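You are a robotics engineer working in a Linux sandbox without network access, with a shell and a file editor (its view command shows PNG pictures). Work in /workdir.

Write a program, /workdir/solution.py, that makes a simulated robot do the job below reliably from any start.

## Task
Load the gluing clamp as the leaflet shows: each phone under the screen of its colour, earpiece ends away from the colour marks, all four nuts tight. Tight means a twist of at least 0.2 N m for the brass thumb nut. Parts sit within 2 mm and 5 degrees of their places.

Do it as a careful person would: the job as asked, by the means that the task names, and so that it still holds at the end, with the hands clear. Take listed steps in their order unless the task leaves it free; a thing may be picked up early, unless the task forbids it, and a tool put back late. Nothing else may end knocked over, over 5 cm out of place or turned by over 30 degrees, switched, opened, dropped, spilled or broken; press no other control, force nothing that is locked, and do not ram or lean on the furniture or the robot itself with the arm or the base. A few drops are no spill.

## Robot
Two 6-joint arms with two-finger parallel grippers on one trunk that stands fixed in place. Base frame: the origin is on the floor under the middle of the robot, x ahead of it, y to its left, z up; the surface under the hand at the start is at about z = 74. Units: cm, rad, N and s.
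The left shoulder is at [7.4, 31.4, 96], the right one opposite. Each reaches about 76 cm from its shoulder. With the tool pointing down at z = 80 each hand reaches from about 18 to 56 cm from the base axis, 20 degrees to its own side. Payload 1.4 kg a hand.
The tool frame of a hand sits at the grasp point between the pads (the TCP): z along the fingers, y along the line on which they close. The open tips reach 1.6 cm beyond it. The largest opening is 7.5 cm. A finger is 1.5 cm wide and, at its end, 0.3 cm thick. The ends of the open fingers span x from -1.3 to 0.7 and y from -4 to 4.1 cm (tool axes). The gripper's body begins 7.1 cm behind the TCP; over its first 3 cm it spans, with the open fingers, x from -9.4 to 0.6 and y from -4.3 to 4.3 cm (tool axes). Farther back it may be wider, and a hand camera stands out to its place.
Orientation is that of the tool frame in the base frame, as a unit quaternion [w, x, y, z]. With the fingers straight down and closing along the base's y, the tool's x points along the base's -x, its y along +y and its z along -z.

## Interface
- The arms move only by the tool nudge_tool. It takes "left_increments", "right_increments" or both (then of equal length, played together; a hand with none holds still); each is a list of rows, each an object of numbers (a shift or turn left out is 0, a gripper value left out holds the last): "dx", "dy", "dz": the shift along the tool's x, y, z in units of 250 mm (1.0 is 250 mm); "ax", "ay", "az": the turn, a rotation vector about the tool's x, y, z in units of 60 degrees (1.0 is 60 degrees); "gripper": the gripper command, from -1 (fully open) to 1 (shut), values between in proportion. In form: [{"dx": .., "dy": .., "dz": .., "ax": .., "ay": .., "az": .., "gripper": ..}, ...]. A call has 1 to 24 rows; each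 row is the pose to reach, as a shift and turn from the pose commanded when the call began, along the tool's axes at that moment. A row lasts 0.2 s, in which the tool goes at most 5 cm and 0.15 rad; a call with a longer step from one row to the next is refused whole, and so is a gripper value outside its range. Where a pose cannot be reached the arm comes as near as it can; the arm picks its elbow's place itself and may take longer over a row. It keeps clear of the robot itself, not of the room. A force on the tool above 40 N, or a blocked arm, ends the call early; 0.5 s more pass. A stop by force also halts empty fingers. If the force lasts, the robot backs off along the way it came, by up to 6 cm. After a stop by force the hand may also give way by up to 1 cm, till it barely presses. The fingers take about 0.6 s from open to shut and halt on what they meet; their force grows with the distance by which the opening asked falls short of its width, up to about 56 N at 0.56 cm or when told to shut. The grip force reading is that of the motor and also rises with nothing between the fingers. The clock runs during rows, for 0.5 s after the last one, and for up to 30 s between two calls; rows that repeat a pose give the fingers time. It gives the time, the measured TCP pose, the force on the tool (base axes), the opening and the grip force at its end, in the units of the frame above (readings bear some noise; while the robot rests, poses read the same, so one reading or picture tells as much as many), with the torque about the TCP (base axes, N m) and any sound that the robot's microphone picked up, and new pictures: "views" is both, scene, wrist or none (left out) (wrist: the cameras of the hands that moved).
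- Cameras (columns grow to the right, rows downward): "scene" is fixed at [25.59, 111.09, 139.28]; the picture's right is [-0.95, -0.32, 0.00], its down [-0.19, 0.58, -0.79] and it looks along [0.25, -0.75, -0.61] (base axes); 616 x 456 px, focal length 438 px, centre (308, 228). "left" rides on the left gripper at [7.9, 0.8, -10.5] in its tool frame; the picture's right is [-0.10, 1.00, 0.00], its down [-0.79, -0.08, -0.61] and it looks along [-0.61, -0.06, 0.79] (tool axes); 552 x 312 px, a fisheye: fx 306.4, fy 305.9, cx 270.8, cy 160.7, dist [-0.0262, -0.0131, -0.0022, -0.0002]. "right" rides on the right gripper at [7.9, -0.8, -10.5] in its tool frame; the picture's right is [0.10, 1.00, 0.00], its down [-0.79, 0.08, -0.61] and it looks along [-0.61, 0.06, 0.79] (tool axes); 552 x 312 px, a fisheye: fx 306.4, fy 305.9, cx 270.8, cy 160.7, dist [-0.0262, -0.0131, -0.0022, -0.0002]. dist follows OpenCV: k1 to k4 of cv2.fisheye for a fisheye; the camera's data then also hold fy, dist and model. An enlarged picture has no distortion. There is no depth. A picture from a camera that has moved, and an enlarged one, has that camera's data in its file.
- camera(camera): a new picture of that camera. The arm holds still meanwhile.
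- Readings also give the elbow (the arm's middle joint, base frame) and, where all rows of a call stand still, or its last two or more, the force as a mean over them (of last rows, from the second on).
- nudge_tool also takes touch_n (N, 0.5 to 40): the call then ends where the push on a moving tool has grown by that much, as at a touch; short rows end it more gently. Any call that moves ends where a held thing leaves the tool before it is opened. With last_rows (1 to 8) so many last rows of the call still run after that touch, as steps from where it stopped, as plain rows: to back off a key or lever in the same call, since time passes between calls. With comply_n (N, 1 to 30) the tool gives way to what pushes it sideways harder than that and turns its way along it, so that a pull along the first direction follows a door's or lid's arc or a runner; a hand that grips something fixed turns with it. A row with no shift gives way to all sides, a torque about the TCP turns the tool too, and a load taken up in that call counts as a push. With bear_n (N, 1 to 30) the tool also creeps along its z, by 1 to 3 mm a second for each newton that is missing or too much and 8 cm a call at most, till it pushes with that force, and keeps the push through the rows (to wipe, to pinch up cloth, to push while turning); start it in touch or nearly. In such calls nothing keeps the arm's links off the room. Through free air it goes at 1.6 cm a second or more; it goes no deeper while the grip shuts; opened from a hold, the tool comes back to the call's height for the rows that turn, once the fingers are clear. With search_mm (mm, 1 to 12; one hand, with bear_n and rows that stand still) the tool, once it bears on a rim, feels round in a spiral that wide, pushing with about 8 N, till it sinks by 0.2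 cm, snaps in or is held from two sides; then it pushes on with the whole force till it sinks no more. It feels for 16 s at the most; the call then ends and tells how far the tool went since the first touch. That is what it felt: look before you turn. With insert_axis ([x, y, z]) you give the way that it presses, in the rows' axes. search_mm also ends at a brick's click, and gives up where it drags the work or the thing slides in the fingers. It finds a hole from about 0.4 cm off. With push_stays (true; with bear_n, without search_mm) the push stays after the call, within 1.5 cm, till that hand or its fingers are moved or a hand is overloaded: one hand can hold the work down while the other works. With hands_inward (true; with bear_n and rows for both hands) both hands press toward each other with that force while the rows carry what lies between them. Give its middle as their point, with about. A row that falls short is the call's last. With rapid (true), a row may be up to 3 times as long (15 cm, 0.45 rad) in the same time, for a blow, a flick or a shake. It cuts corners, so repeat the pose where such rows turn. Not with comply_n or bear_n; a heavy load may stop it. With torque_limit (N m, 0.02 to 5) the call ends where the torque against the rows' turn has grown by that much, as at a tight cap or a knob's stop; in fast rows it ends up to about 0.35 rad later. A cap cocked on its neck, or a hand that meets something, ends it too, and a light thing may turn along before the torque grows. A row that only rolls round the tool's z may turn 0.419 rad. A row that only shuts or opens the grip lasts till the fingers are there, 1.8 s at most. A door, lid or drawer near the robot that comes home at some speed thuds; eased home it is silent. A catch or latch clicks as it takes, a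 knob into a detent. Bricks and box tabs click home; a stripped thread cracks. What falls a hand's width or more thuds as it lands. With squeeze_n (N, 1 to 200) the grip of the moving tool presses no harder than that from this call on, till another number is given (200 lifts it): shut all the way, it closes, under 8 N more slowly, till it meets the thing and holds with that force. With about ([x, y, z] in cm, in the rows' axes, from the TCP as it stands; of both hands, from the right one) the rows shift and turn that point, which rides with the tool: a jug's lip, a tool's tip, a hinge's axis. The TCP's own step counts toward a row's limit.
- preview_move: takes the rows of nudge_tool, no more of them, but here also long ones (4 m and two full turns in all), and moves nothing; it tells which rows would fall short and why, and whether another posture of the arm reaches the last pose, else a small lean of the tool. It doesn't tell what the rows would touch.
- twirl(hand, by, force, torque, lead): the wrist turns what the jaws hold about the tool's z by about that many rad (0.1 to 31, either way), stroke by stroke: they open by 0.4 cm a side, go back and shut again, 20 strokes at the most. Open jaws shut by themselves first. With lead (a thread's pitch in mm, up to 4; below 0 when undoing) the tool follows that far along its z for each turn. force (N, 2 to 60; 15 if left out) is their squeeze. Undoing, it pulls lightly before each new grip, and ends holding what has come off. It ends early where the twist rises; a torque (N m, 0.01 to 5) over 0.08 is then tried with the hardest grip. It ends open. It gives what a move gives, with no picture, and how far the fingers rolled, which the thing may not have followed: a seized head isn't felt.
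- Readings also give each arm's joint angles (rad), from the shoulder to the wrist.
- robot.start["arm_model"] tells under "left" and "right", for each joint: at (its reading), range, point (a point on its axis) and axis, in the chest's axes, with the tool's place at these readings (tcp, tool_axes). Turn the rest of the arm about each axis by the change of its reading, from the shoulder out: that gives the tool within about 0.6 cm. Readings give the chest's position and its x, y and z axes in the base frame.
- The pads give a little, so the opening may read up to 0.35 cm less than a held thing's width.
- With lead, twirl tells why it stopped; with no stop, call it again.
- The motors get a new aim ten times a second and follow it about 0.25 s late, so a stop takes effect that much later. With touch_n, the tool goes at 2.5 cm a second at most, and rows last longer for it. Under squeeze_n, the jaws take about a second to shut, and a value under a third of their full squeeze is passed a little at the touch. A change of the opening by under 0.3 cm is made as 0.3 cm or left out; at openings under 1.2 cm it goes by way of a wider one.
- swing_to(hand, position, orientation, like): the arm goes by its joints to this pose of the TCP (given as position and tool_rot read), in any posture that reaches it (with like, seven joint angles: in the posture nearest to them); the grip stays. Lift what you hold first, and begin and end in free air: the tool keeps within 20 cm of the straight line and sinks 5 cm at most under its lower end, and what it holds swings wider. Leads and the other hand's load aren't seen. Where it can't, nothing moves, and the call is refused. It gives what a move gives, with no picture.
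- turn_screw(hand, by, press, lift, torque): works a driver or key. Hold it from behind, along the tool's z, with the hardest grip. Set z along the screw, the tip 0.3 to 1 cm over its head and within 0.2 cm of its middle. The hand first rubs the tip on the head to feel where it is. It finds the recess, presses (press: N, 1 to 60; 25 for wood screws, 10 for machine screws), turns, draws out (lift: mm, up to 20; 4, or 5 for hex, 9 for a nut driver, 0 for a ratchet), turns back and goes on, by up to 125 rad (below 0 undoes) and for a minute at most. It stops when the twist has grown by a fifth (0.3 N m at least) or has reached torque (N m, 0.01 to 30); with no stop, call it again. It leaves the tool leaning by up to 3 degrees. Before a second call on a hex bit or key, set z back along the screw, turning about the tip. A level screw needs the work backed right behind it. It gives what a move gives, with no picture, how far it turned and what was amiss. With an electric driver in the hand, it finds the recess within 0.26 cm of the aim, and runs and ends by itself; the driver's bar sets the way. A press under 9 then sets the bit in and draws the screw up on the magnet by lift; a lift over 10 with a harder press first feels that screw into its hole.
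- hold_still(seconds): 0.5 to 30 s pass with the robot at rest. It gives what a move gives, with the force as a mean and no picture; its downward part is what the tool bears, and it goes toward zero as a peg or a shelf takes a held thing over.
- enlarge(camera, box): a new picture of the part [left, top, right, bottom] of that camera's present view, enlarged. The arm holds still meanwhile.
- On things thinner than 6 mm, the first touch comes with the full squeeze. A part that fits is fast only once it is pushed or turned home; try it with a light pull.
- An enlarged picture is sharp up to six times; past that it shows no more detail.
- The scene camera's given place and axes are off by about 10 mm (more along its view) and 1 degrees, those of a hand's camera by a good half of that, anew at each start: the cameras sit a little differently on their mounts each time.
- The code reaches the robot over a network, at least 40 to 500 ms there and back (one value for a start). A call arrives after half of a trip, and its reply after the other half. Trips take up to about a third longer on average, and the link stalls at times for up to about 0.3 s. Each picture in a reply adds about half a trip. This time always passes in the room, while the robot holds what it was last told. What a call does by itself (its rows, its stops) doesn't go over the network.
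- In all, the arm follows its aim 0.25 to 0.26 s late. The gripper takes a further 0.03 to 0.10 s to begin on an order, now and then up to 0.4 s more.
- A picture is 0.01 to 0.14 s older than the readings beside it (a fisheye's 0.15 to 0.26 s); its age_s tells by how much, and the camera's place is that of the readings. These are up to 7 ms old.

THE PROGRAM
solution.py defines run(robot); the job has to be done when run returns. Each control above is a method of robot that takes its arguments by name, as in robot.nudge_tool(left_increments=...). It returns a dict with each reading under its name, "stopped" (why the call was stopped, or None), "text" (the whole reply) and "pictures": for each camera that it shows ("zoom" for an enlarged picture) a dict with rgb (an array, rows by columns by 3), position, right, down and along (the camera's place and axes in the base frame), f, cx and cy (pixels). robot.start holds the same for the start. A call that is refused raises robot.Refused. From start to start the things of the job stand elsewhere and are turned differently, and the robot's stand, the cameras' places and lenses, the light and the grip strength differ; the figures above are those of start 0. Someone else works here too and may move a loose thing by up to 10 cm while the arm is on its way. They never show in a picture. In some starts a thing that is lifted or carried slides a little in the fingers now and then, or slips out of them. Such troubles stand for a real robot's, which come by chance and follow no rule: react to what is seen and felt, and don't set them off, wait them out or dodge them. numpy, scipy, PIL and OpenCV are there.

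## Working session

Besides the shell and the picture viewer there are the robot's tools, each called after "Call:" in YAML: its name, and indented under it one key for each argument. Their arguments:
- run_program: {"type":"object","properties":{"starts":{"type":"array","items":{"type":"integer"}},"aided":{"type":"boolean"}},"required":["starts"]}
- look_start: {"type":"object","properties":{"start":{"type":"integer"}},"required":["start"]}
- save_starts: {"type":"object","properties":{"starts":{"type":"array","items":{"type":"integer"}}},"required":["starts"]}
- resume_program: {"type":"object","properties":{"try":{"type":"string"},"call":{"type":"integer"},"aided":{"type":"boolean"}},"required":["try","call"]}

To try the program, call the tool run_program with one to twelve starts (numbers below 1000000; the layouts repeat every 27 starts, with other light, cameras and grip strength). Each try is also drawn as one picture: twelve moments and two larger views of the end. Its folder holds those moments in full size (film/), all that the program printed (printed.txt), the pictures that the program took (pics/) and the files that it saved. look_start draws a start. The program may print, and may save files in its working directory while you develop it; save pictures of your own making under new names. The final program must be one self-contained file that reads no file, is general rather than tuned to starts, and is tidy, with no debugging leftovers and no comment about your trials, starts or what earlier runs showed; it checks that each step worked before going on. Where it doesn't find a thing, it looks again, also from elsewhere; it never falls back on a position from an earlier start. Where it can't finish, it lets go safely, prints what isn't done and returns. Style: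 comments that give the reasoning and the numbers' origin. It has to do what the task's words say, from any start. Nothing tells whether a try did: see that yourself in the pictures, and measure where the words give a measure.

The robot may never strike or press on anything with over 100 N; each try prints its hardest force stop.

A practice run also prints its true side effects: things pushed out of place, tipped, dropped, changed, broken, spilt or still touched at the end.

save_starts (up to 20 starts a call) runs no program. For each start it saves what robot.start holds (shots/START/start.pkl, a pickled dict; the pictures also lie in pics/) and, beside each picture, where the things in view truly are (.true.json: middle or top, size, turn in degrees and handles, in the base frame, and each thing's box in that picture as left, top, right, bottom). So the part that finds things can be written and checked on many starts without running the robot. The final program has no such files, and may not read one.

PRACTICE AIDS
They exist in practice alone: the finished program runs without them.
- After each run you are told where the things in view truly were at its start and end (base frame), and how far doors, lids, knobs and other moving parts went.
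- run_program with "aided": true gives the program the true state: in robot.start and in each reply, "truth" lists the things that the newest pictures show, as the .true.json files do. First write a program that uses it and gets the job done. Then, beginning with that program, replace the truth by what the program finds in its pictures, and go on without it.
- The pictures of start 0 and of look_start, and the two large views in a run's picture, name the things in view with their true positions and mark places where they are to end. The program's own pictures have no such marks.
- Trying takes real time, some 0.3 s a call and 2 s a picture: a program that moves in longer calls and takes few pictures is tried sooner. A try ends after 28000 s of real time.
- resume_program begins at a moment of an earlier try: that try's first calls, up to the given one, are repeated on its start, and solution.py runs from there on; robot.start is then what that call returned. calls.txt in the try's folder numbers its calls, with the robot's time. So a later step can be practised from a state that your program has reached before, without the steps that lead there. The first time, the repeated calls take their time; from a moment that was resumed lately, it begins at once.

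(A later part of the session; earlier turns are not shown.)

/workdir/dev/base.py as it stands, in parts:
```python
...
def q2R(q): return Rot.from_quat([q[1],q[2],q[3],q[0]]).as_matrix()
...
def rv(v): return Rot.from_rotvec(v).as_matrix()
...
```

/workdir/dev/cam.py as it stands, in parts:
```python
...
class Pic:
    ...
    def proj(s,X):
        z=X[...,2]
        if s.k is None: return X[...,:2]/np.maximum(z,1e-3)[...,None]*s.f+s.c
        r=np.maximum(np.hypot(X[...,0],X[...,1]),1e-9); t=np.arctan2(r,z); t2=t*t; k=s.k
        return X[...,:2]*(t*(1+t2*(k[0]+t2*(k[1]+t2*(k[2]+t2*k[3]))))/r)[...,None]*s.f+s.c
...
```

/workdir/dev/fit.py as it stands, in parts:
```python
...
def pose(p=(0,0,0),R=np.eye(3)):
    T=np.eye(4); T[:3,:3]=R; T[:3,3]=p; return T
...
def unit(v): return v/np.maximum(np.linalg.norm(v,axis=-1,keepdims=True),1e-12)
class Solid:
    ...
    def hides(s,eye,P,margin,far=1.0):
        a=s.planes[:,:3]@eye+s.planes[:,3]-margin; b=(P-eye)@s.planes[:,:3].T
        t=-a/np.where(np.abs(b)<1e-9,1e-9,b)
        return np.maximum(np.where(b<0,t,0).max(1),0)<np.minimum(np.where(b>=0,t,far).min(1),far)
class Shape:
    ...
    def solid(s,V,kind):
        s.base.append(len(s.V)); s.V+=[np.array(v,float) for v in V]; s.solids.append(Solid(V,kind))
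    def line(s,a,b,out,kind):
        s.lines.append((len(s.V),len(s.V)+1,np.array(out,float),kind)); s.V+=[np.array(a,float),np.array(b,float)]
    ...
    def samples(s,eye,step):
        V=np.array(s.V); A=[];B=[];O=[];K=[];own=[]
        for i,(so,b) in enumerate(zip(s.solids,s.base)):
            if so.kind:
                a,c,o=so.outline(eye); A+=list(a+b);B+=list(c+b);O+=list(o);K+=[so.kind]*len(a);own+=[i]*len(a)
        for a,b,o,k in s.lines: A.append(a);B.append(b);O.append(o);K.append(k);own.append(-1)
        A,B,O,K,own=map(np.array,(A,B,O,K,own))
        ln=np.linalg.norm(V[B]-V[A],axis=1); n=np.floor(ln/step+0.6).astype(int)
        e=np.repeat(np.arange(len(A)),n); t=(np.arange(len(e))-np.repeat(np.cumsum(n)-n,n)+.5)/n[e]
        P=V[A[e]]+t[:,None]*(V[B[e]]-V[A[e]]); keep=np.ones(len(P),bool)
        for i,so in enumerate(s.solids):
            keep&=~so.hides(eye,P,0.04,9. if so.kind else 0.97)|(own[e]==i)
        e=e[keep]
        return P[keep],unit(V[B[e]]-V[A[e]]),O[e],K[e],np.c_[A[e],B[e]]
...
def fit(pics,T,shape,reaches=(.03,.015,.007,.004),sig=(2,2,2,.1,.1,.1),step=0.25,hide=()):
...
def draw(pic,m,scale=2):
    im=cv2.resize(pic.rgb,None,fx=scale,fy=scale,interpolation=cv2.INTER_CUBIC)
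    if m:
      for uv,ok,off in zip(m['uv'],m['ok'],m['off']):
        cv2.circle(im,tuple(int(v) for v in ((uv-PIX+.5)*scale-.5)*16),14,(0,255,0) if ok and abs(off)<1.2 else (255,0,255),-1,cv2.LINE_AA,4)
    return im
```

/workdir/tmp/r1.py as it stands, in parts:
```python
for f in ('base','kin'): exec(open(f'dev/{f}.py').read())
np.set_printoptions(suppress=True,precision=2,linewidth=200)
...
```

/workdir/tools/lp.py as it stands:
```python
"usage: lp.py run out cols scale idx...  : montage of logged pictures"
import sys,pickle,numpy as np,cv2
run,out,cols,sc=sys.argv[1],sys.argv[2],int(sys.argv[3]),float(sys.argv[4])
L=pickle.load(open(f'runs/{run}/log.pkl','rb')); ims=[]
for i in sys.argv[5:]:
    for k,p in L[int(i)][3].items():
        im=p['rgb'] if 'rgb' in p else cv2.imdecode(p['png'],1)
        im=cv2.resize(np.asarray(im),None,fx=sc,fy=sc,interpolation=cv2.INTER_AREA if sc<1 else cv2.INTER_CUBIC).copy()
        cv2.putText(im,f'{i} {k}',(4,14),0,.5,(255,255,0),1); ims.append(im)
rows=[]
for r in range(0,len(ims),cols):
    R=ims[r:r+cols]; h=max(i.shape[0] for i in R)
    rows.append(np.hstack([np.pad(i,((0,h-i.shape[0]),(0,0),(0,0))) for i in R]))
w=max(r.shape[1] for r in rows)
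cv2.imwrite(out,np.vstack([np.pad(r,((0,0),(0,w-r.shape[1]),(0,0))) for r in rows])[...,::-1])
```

View /workdir/tmp/a.png

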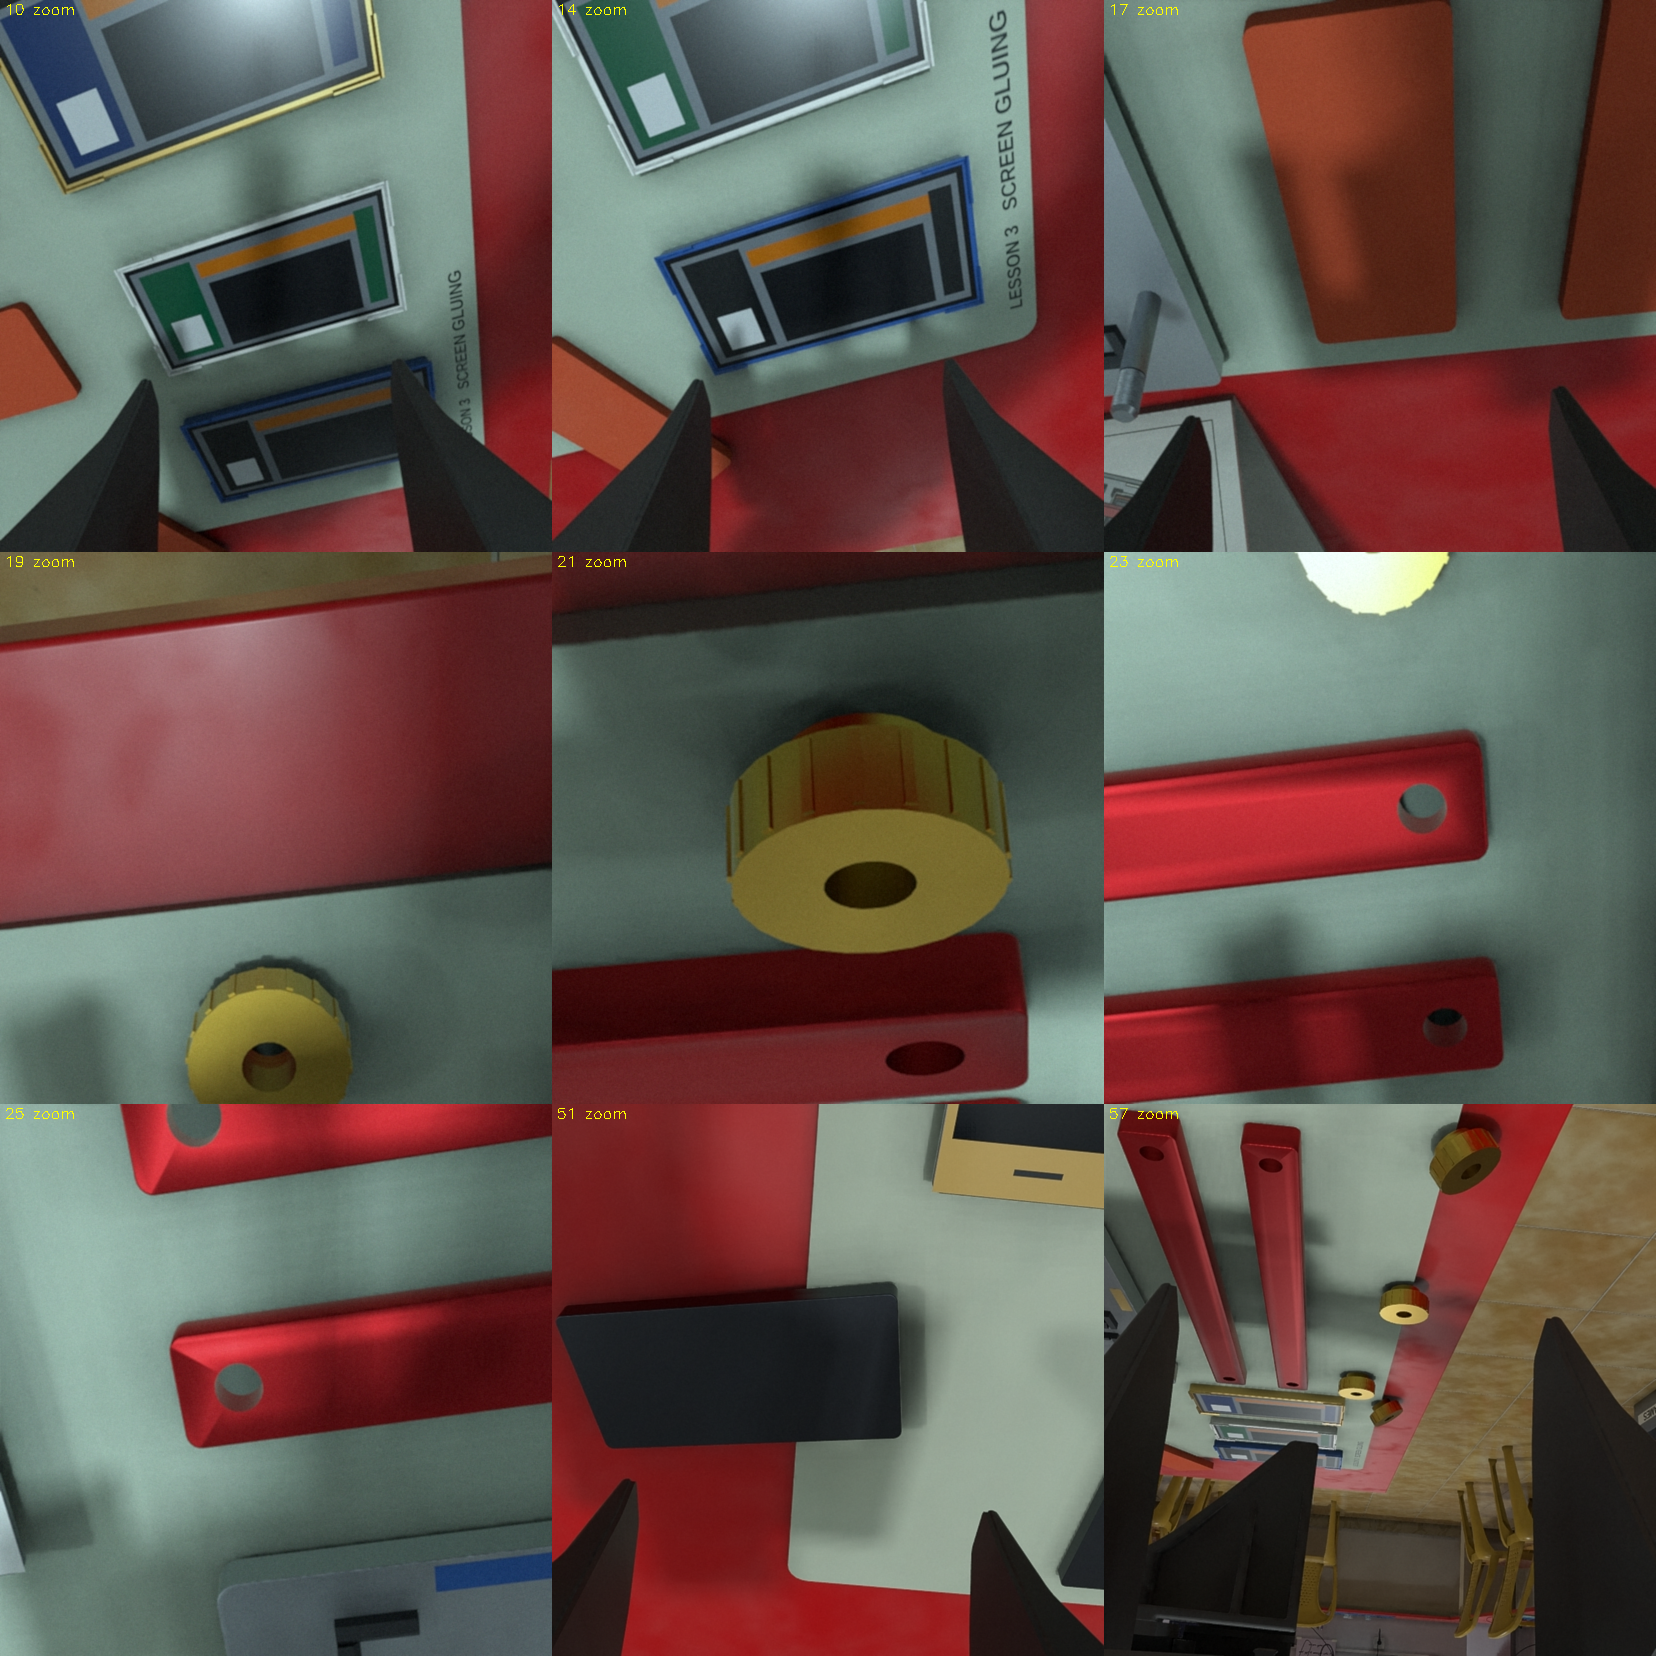

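```bash
cd /workdir; cat > dev/geo.py <<'EOF'
for f in ('base','kin','cam','fit'): exec(open(f'dev/{f}.py').read())
from scipy.optimize import least_squares
np.set_printoptions(suppress=True,precision=3,linewidth=200)
_L={}
def log(run):
    if run not in _L: _L[run]=pickle.load(open(f'runs/{run}/log.pkl','rb'))
    return _L[run]
def pic(run,i): return Pic(list(log(run)[i][3].values())[0])
def pnp(p,P,uv):
    r=p.ray(np.array(uv,float)); ok,rr,t=cv2.solvePnP(np.array(P,float),r[:,:2]/r[:,2:],np.eye(3),None,flags=cv2.SOLVEPNP_SQPNP)
    return pose(t.ravel(),rv(rr.ravel()))
def rect(p,T,a,b,s=50,z=0):
    U,V=np.meshgrid(np.arange(-a,a,1/s),-np.arange(-b,b,1/s)); uv=(p.proj(app(T,np.stack([U,V,U*0+z],-1)))-PIX).astype(np.float32)
    im=cv2.remap(p.rgb,uv[...,0],uv[...,1],cv2.INTER_CUBIC)
    for u in range(-int(a),int(a)+1): cv2.line(im,(int((u+a)*s),0),(int((u+a)*s),10),(255,255,0)); cv2.putText(im,str(u),(int((u+a)*s)-5,22),0,.4,(255,255,0))
    for v in range(-int(b),int(b)+1): cv2.line(im,(0,int((b-v)*s)),(10,int((b-v)*s)),(255,255,0)); cv2.putText(im,str(v),(12,int((b-v)*s)+4),0,.4,(255,255,0))
    return im
def bundle(model,par,VV,fixed=(),rounds=4,step=.12,reach=(.012,.006),prior=2):
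    "VV: list of [pics,T,hide,args]"
    names=[n for n in par if n not in fixed]
    for rnd in range(rounds):
        obs=[]
        for v in VV:
            S=model(par,*v[3]); f=fit(v[0],v[1],S,hide=v[2],reaches=reach if rnd<2 else (.003,),step=step); v[1]=f['T']
            obs.append({a:np.concatenate([m[a][m['ok']] for m in f['M']]) for a in f['M'][0]}); v[4:]=[f]
        def res(x):
            p=dict(par); p.update(zip(names,x)); out=[]; cache={}
            for k,(c,v) in enumerate(zip(obs,VV)):
                if v[3] not in cache: cache[v[3]]=np.array(model(p,*v[3],hull=False).V)
                d=x[len(names)+6*k:][:6]; X=app(pose(v[1][:3,3]+d[:3],rv(d[3:])@v[1][:3,:3]),cache[v[3]])
                out.append((unit(np.cross(X[c['ids'][:,0]],X[c['ids'][:,1]]))*c['ray']).sum(1)*c['g']*np.sqrt(c['w']))
            return np.concatenate(out+[(x[:len(names)]-[par[n] for n in names])*prior])
        o=least_squares(res,np.r_[[par[n] for n in names],np.zeros(6*len(obs))],loss='cauchy',f_scale=1.5 if rnd<2 else .6,max_nfev=15)
        par.update(zip(names,map(float,o.x)))
        for k,v in enumerate(VV):
            d=o.x[len(names)+6*k:][:6]; v[1]=pose(v[1][:3,3]+d[:3],rv(d[3:])@v[1][:3,:3])
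    print({k:round(float(v),3) for k,v in par.items()},'med',np.median(np.abs(o.fun)),len(o.fun))
    for v in VV: print('  n',v[4]['n'],'good',v[4]['good'],'rms %.2f'%v[4]['rms'])
def shape(hull):
    S=Shape()
    if not hull: S.solid=lambda V,k:S.V.extend([np.array(v,float) for v in V])
    return S
def show(VV,out='tmp/a.png',scale=1.5,cols=2):
    ims=[draw(p,m,scale) for v in VV for p,m in zip(v[0],v[4]['M'])]
    ims=[np.pad(i,((0,int(552*scale)+1-i.shape[0]),(0,int(552*scale)+1-i.shape[1]),(0,0))) for i in ims]
    ims+=[ims[0]*0]*(-len(ims)%cols)
    cv2.imwrite(out,np.vstack([np.hstack(ims[i:i+cols]) for i in range(0,len(ims),cols)])[...,::-1])
PH={'white':(11.6,5.6),'gold':(12.4,5.9),'blue':(13.2,6.2)}
EOF
cat > tmp/g1.py <<'EOF'
exec(open('dev/geo.py').read())
out=[]
for c,i,uv in [('gold',6,[(95,271),(384,176),(405,311),(154,380)]),('white',10,[(114,270),(387,182),(406,310),(172,375)]),('blue',14,[(103,258),(416,157),(431,302),(163,374)])]:
    a,b=PH[c][0]/2,PH[c][1]/2; p=pic('007_start2',i); T=pnp(p,[(a,-b,.15),(-a,-b,.15),(-a,b,.15),(a,b,.15)],uv)
    out.append(rect(p,T,7.5,3.7,70))
cv2.imwrite('tmp/a.png',np.vstack(out)[...,::-1])
EOF
python3 tmp/g1.py
```

```text
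(no output)
```

View /workdir/tmp/a.png

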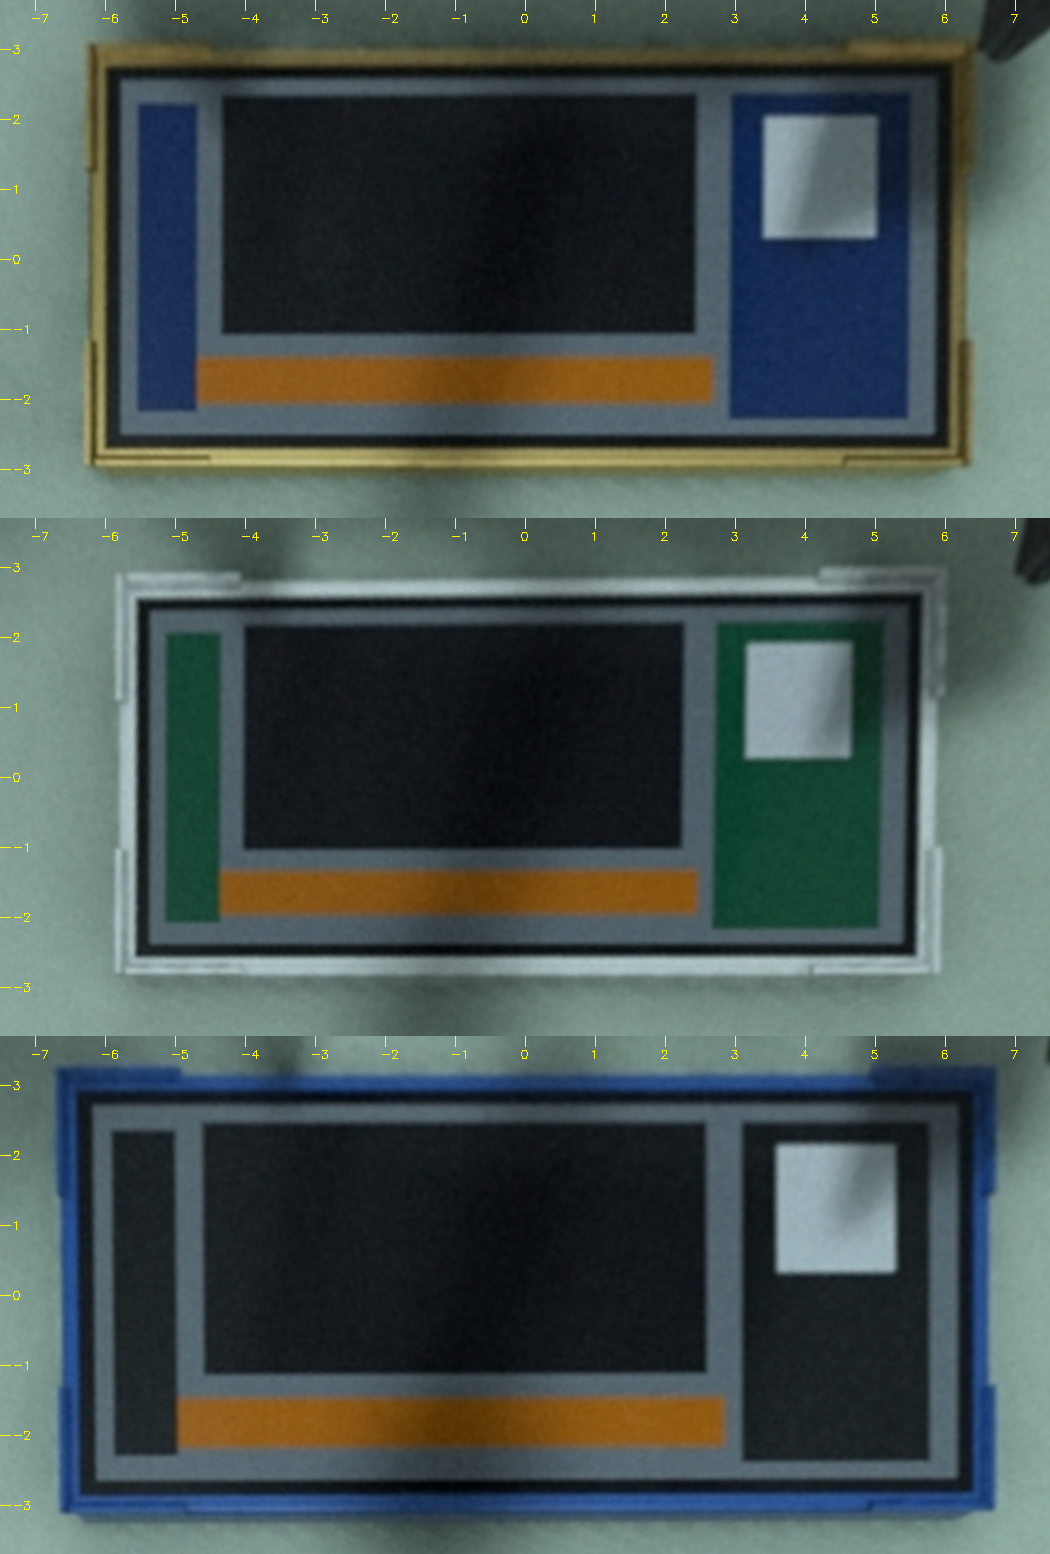

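```bash
cd /workdir; cat > tmp/g2.py <<'EOF'
exec(open('dev/geo.py').read())
par=dict(b0=-.70,b1=.385,b2=-.36,b3=.79,s0=-.755,s1=.425,s2=-.70,s3=-.48,m0=.47,m1=.875,m2=-.77,m3=.78,n0=-.89,n1=-.76,n2=-.73,n3=.74,c0=.545,c1=.80,c2=.09,c3=.69,g0=.25,g1=.45,lh=.2,ll=1.7,lw=.15,dz=0.,lc=.08)
def phone(p,c,hull=True):
    S=shape(hull); a,b=PH[c][0]/2,PH[c][1]/2
    S.solid([(u*a,v*b,z) for u in(-1,1) for v in(-1,1) for z in (0,-.8)],{'white':'light','gold':'gold','blue':'blue'}[c])
    for su in(-1,1):
        for sv in(-1,1):
            sec=[(0,0),(p['lw'],0),(p['lc'],p['lh']),(0,p['lh'])]
            S.solid([(su*(a-d),sv*(b-l),z) for d,z in sec for l in (0,p['ll'])],{'white':'light','gold':'gold','blue':'blue'}[c])
            S.solid([(su*(a-l),sv*(b-d),z) for d,z in sec for l in (0,p['ll'])],{'white':'light','gold':'gold','blue':'blue'}[c])
    z=p['dz']
    for k,kind in (('b','dark'),('s',[None,'gold','gold','gold']),('m','dark'),('n',['dark',None,'dark','dark']),('c','light')):
        S.rect(p[k+'0']*a,p[k+'1']*a,p[k+'2']*b,p[k+'3']*b,z,kind,.12)
    S.rect(-a+p['g0'],a-p['g0'],-b+p['g0'],b-p['g0'],z,'dark',.2)
    S.rect(-a+p['g1'],a-p['g1'],-b+p['g1'],b-p['g1'],z,'light',.2)
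    return S
exec(open('dev/geo_bed.py').read().split('def views')[1].split('FING=')[1].split('def coarse')[0].join(['FING=','']))
VV=[]
for c,i,uv in [('gold',6,[(95,271),(384,176),(405,311),(154,380)]),('white',10,[(114,270),(387,182),(406,310),(172,375)]),('blue',14,[(103,258),(416,157),(431,302),(163,374)])]:
    a,b=PH[c][0]/2,PH[c][1]/2; p=pic('007_start2',i); T=pnp(p,[(a,-b,.15),(-a,-b,.15),(-a,b,.15),(a,b,.15)],uv)
    VV.append([[p],T,[],(c,)])
for c,i,P,uv in [('gold',4,None,[(224,37),(355,21),(365,263),(256,274)]),('white',8,None,[(226,41),(344,27),(352,248),(255,256)]),('blue',12,None,[(231,7),(360,-8),(367,246),(262,256)])]:
    a,b=PH[c][0]/2,PH[c][1]/2; p=pic('007_start2',i); T=pnp(p,[(-.7*a,-.36*b,0),(-.7*a,.79*b,0),(.385*a,.79*b,0),(.385*a,-.36*b,0)],uv)
    T=fit([p],T,phone(par,c))['T']
    VV.append([[p],T,[],(c,)])
bundle(phone,par,VV,fixed=('lw','lc'),reach=(.006,.004))
show(VV,cols=3,scale=1.2)
EOF
python3 tmp/g2.py
```

```text
{'b0': -0.7, 'b1': 0.385, 'b2': -0.36, 'b3': 0.79, 's0': -0.755, 's1': 0.425, 's2': -0.7, 's3': -0.48, 'm0': 0.47, 'm1': 0.875, 'm2': -0.77, 'm3': 0.78, 'n0': -0.89, 'n1': -0.76, 'n2': -0.73, 'n3': 0.74, 'c0': 0.545, 'c1': 0.8, 'c2': 0.09, 'c3': 0.69, 'g0': 0.25, 'g1': 0.45, 'lh': 0.205, 'll': 1.733, 'lw': 0.15, 'dz': -0.0, 'lc': 0.08} med 0.11263952166770011 1427
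  n 281 good 258 rms 0.36
  n 266 good 237 rms 0.28
  n 299 good 276 rms 0.23
  n 195 good 185 rms 0.42
  n 181 good 181 rms 0.26
  n 207 good 207 rms 0.09
```

View /workdir/tmp/a.png

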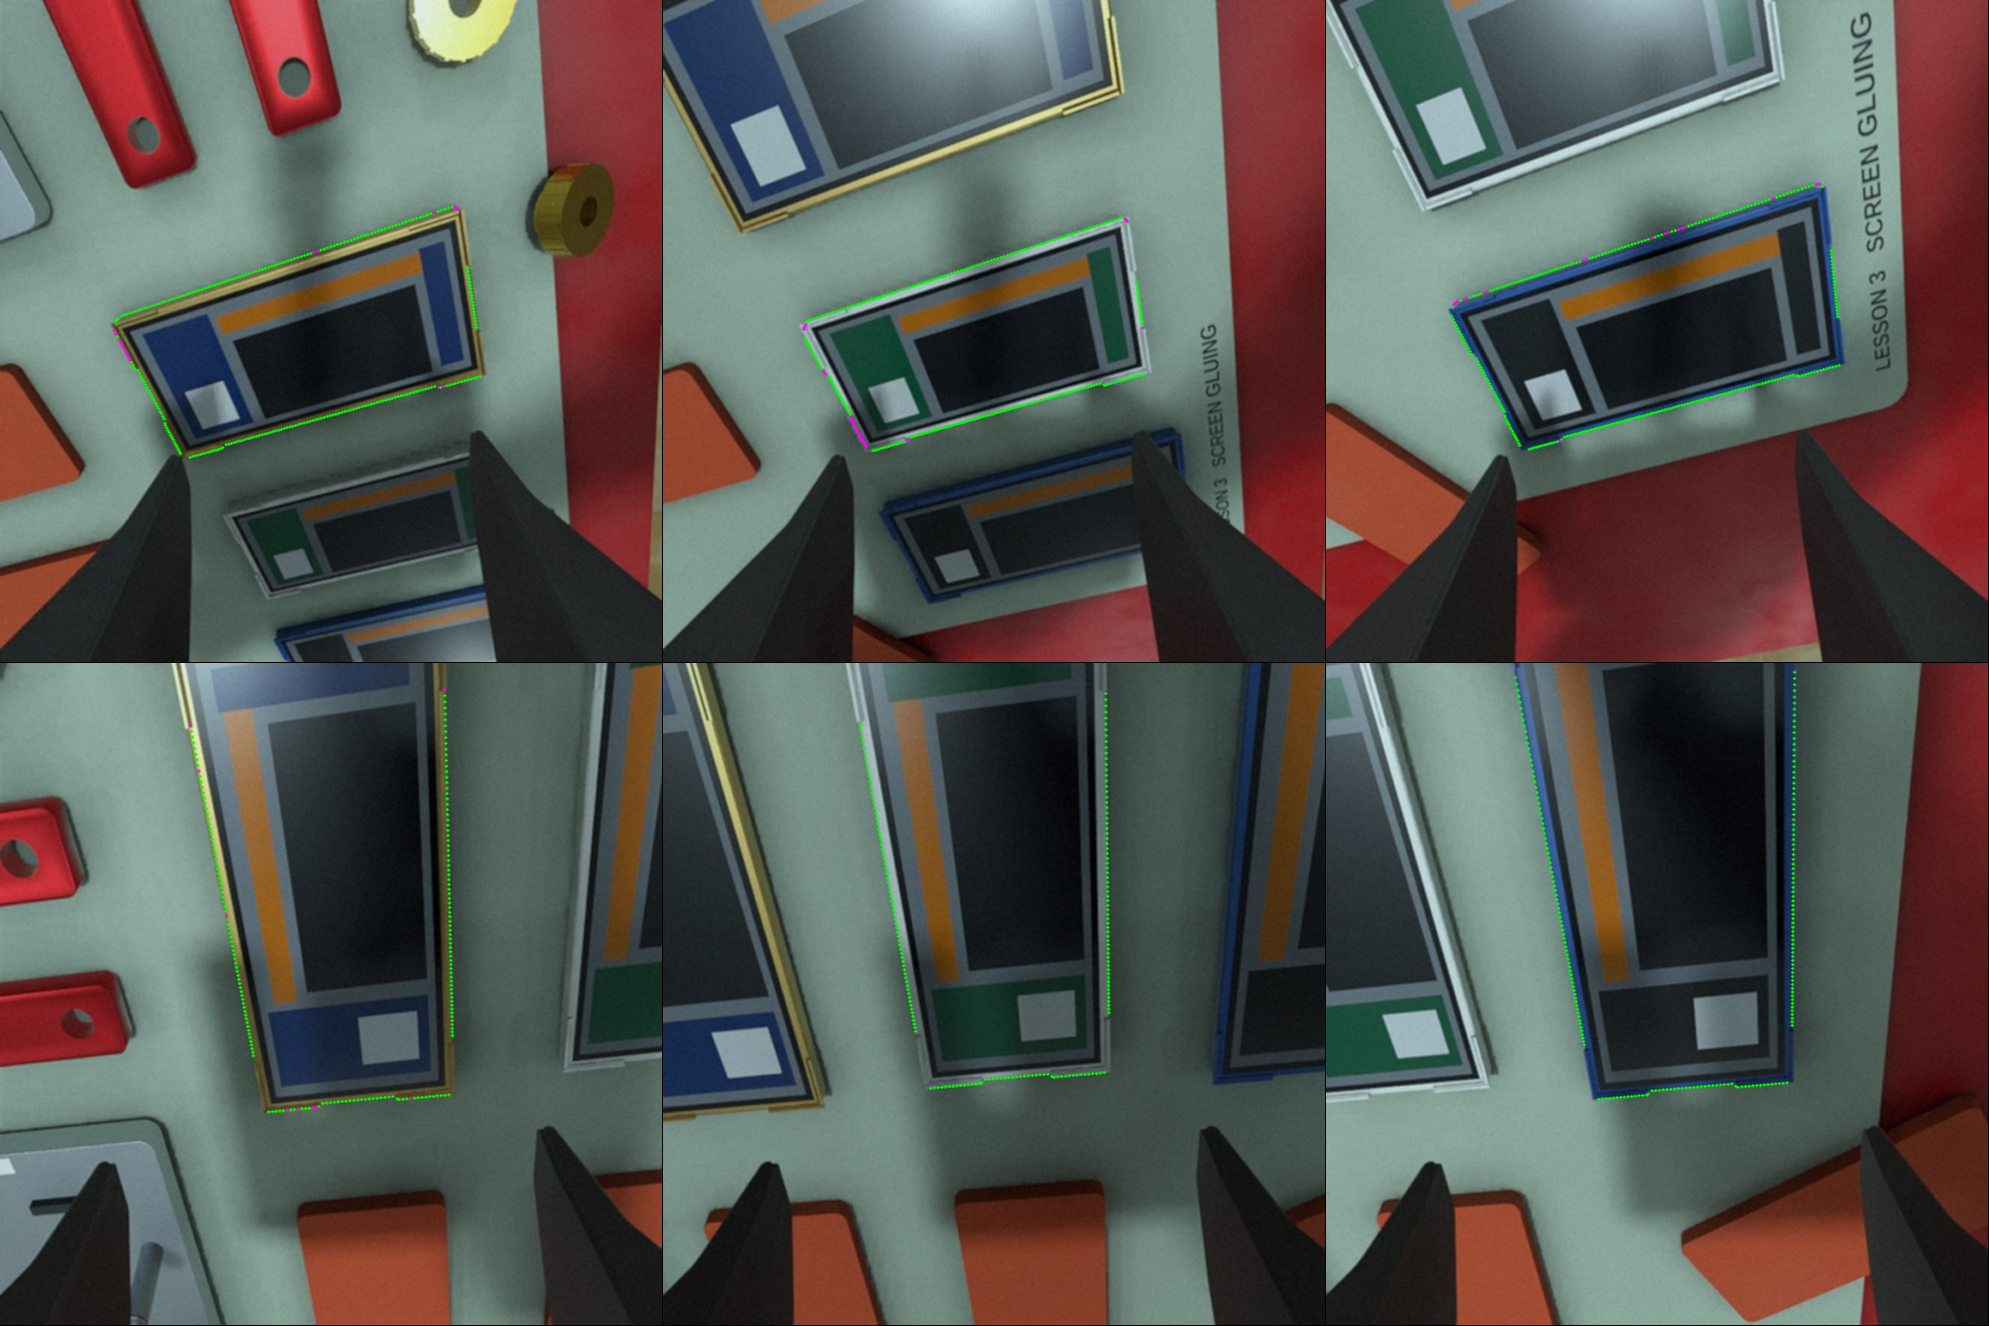

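```bash
cd /workdir; python3 - <<'EOF'
import re
s=open('dev/fit.py').read()
s=s.replace("keep&=~so.hides(eye,P,0.04,9. if so.kind else 0.97)|(own[e]==i)","keep&=~so.hides(eye,P,0.02,np.where(own[e]<0,.985,9.)[:,None])|(own[e]==i)")
s=s.replace("np.minimum(np.where(b>=0,t,far).min(1),far)","np.minimum(np.where(b>=0,t,99),far).min(1)")
open('dev/fit.py','w').write(s)
EOF
python3 tmp/g2.py; python3 tools/lp.py 007_start2 tmp/b.png 3 1 28 29 34 35 40 41
```

```text
{'b0': -0.694, 'b1': 0.387, 'b2': -0.37, 'b3': 0.773, 's0': -0.755, 's1': 0.425, 's2': -0.701, 's3': -0.479, 'm0': 0.464, 'm1': 0.869, 'm2': -0.775, 'm3': 0.774, 'n0': -0.888, 'n1': -0.76, 'n2': -0.739, 'n3': 0.738, 'c0': 0.539, 'c1': 0.795, 'c2': 0.087, 'c3': 0.669, 'g0': 0.242, 'g1': 0.436, 'lh': 0.219, 'll': 1.733, 'lw': 0.15, 'dz': 0.025, 'lc': 0.08} med 0.12858775460173205 7196
  n 1336 good 1315 rms 0.30
  n 1250 good 1142 rms 0.30
  n 1422 good 1401 rms 0.26
  n 1131 good 1082 rms 0.22
  n 1048 good 1047 rms 0.30
  n 1118 good 1113 rms 0.24
```

View /workdir/tmp/b.png

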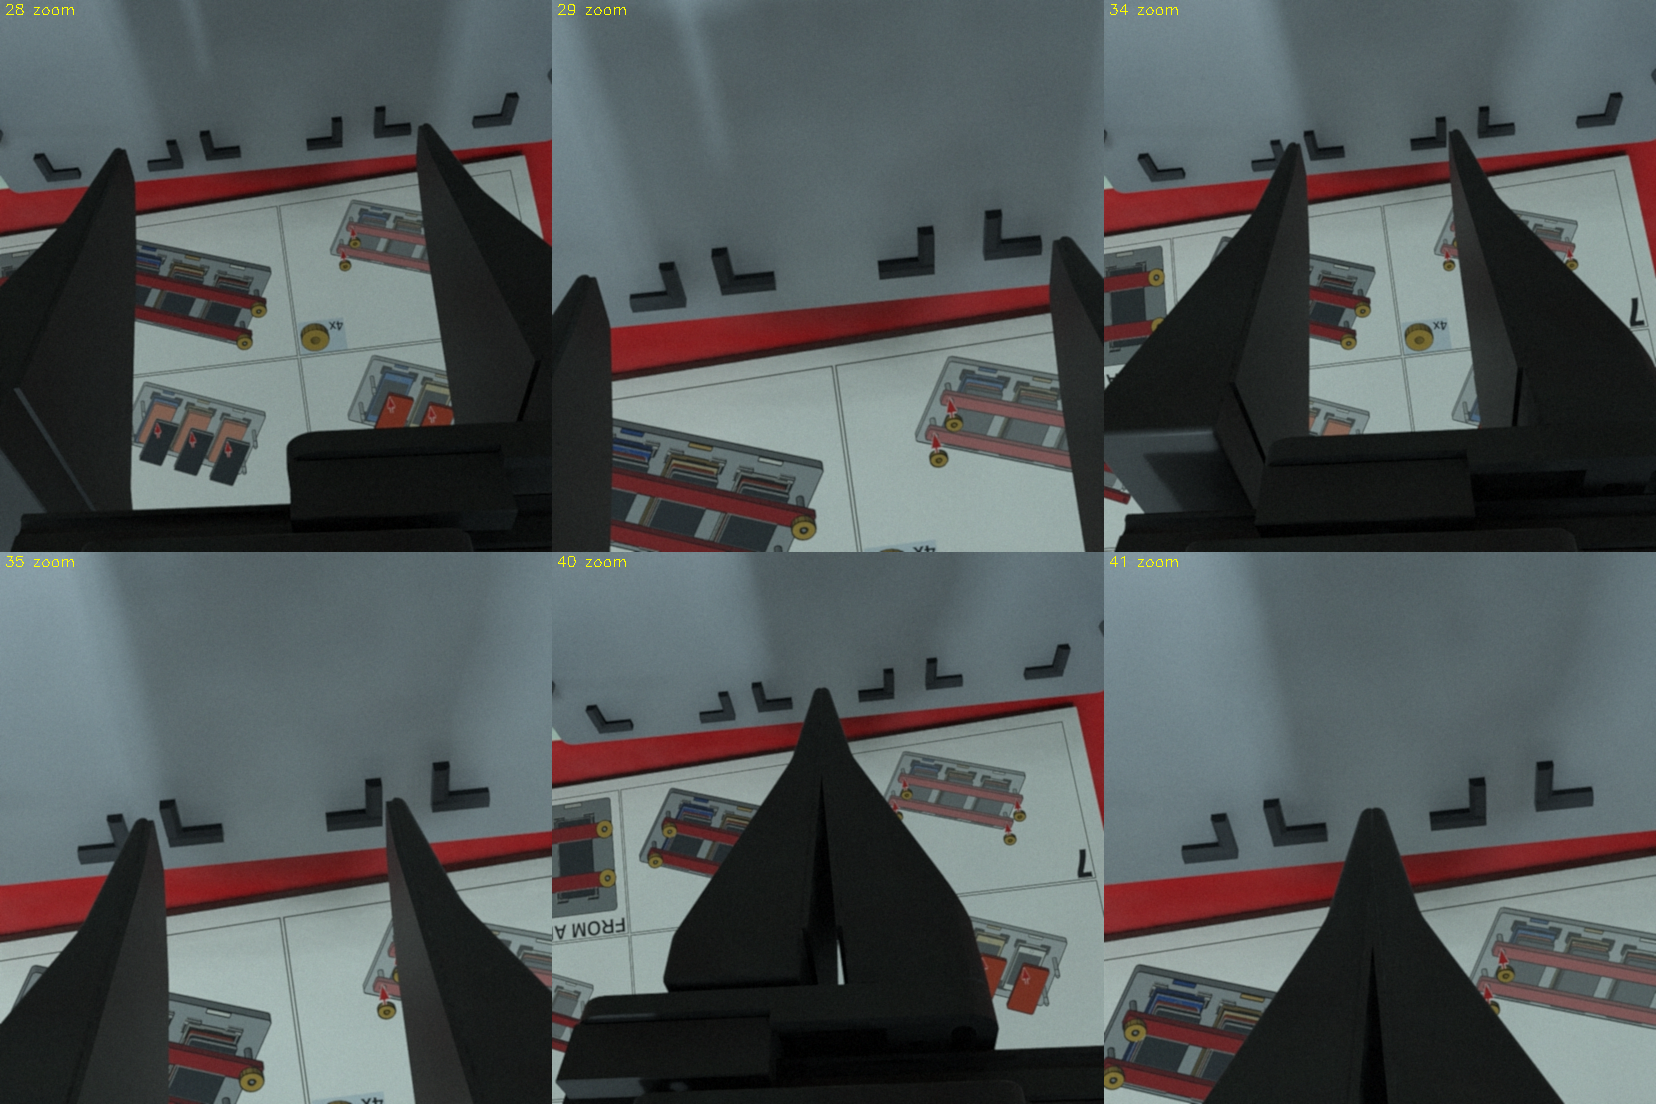

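```bash
cd /workdir; cat > tmp/g3.py <<'EOF'
exec(open('dev/geo.py').read())
L=log('007_start2')
def mount(r,p,side): return inv(pose(r[side+'_position'],q2R(r[side+'_tool_rot'])))@pose(p.p,p.R)
for i in (27,30,33,36,39): print(L[i][0],L[i][2]['left_opening'],L[i+1][1], pic('007_start2',i+1).f)
M=mount(L[27][2],pic('007_start2',28),'left'); print(M)
obs={'A':[(28,-1,119,150),(28,1,425,125),(34,-1,191,143),(34,1,351,131)],'B':[(28,-1,135,182),(28,1,417,150),(34,-1,202,175),(34,1,346,160)],
'K':[(28,-1,75,212),(28,1,484,192),(34,-1,150,205),(34,1,397,197)],'N':[(28,-1,17,388),(28,1,538,360),(34,-1,128,382),(34,1,416,367)]}
for k,o in obs.items():
    def res(x):
        out=[]
        for i,s,u,v in o:
            P=np.array([x[0],s*(L[i-1][2]['left_opening']/2+x[1])+x[3],x[2]]); out+=list(pic('007_start2',i).proj(app(inv(M),P))-[u,v])
        return out
    r=least_squares(res,[0,0,0,0]); print(k,r.x,r.fun.round(1))
# mounts as told, all starts
for s in range(0,14,3):
    st=pickle.load(open(f'shots/{s}/start.pkl','rb'))
    for side in ('left','right'):
        p=Pic(st['pictures'][side]); M=mount(st,p,side); print(s,side,M[:3,3],M[:3,2],p.f,p.c,p.k)
EOF
python3 tmp/g3.py
```

```text
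nudge_tool 7.49 {'camera': 'left', 'box': [150, 90, 400, 312]} [570.4 570.4]
nudge_tool 5.59 {'camera': 'left', 'box': [150, 90, 400, 312]} [570.4 570.4]
nudge_tool 3.79 {'camera': 'left', 'box': [150, 90, 400, 312]} [570.4 570.4]
nudge_tool 1.9 {'camera': 'left', 'box': [150, 90, 400, 312]} [570.4 570.4]
nudge_tool 0.0 {'camera': 'left', 'box': [150, 90, 400, 312]} [570.4 570.4]
[[ -0.097  -0.787  -0.609   7.858]
 [  0.995  -0.077  -0.059   0.75 ]
 [ -0.001  -0.612   0.791 -10.446]
 [  0.      0.      0.      1.   ]]
A [-0.077  0.132  1.597  0.11 ] [ 0.4 -0.3  0.4 -0.4 -0.3  0.9 -0.4 -0.2]
B [-1.138  0.033  1.778  0.114] [-0.6 -4.2  0.2  5.5  0.1 -2.5  0.4  1.1]
K [-0.454  0.914 -0.49   0.142] [-1.3  4.8 -2.  -5.9  2.1  6.   1.2 -4.6]
N [-0.076  0.393 -5.188  0.062] [-0.3  1.1 -0.4 -0.8  0.4  0.7  0.3 -0.9]
0 left [  8.03    0.721 -10.457] [-0.609 -0.059  0.791] [306.4 305.9] [270.8 160.7] [-0.026 -0.013 -0.002 -0.   ]
0 right [  7.769  -0.789 -10.423] [-0.61   0.059  0.79 ] [306.4 305.9] [270.8 160.7] [-0.026 -0.013 -0.002 -0.   ]
3 left [  7.998   0.7   -10.465] [-0.609 -0.059  0.791] [306.4 305.9] [270.8 160.7] [-0.026 -0.013 -0.002 -0.   ]
3 right [  7.78   -0.687 -10.467] [-0.609  0.059  0.791] [306.4 305.9] [270.8 160.7] [-0.026 -0.013 -0.002 -0.   ]
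6 left [  8.012   0.829 -10.474] [-0.61 -0.06  0.79] [306.4 305.9] [270.8 160.7] [-0.026 -0.013 -0.002 -0.   ]
6 right [  7.861  -0.927 -10.444] [-0.609  0.062  0.791] [306.4 305.9] [270.8 160.7] [-0.026 -0.013 -0.002 -0.   ]
9 left [  7.92    0.714 -10.475] [-0.609 -0.059  0.791] [306.4 305.9] [270.8 160.7] [-0.026 -0.013 -0.002 -0.   ]
9 right [  7.861  -0.634 -10.454] [-0.609  0.059  0.791] [306.4 305.9] [270.8 160.7] [-0.026 -0.013 -0.002 -0.   ]
12 left [  7.884   0.853 -10.457] [-0.609 -0.058  0.791] [306.4 305.9] [270.8 160.7] [-0.026 -0.013 -0.002 -0.   ]
12 right [  8.036  -0.901 -10.462] [-0.61   0.061  0.79 ] [306.4 305.9] [270.8 160.7] [-0.026 -0.013 -0.002 -0.   ]
```

```bash
cd /workdir; cat > tmp/g4.py <<'EOF'
exec(open('dev/geo.py').read())
out=[]
for s in range(14):
    st=pickle.load(open(f'shots/{s}/start.pkl','rb'))
    for side in ('left','right'):
        im=st['pictures'][side]['rgb']; out.append(cv2.resize(np.ascontiguousarray(im[100:180,150:390]),None,fx=2,fy=2))
        for u in (184,356): cv2.line(out[-1],((u-150)*2,0),((u-150)*2,160),(255,255,0))
        cv2.line(out[-1],(0,60),(480,60),(255,255,0))
cv2.imwrite('tmp/a.png',np.vstack([np.hstack(out[i:i+4]) for i in range(0,28,4)])[...,::-1])
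EOF
python3 tmp/g4.py
```

```text
(no output)
```

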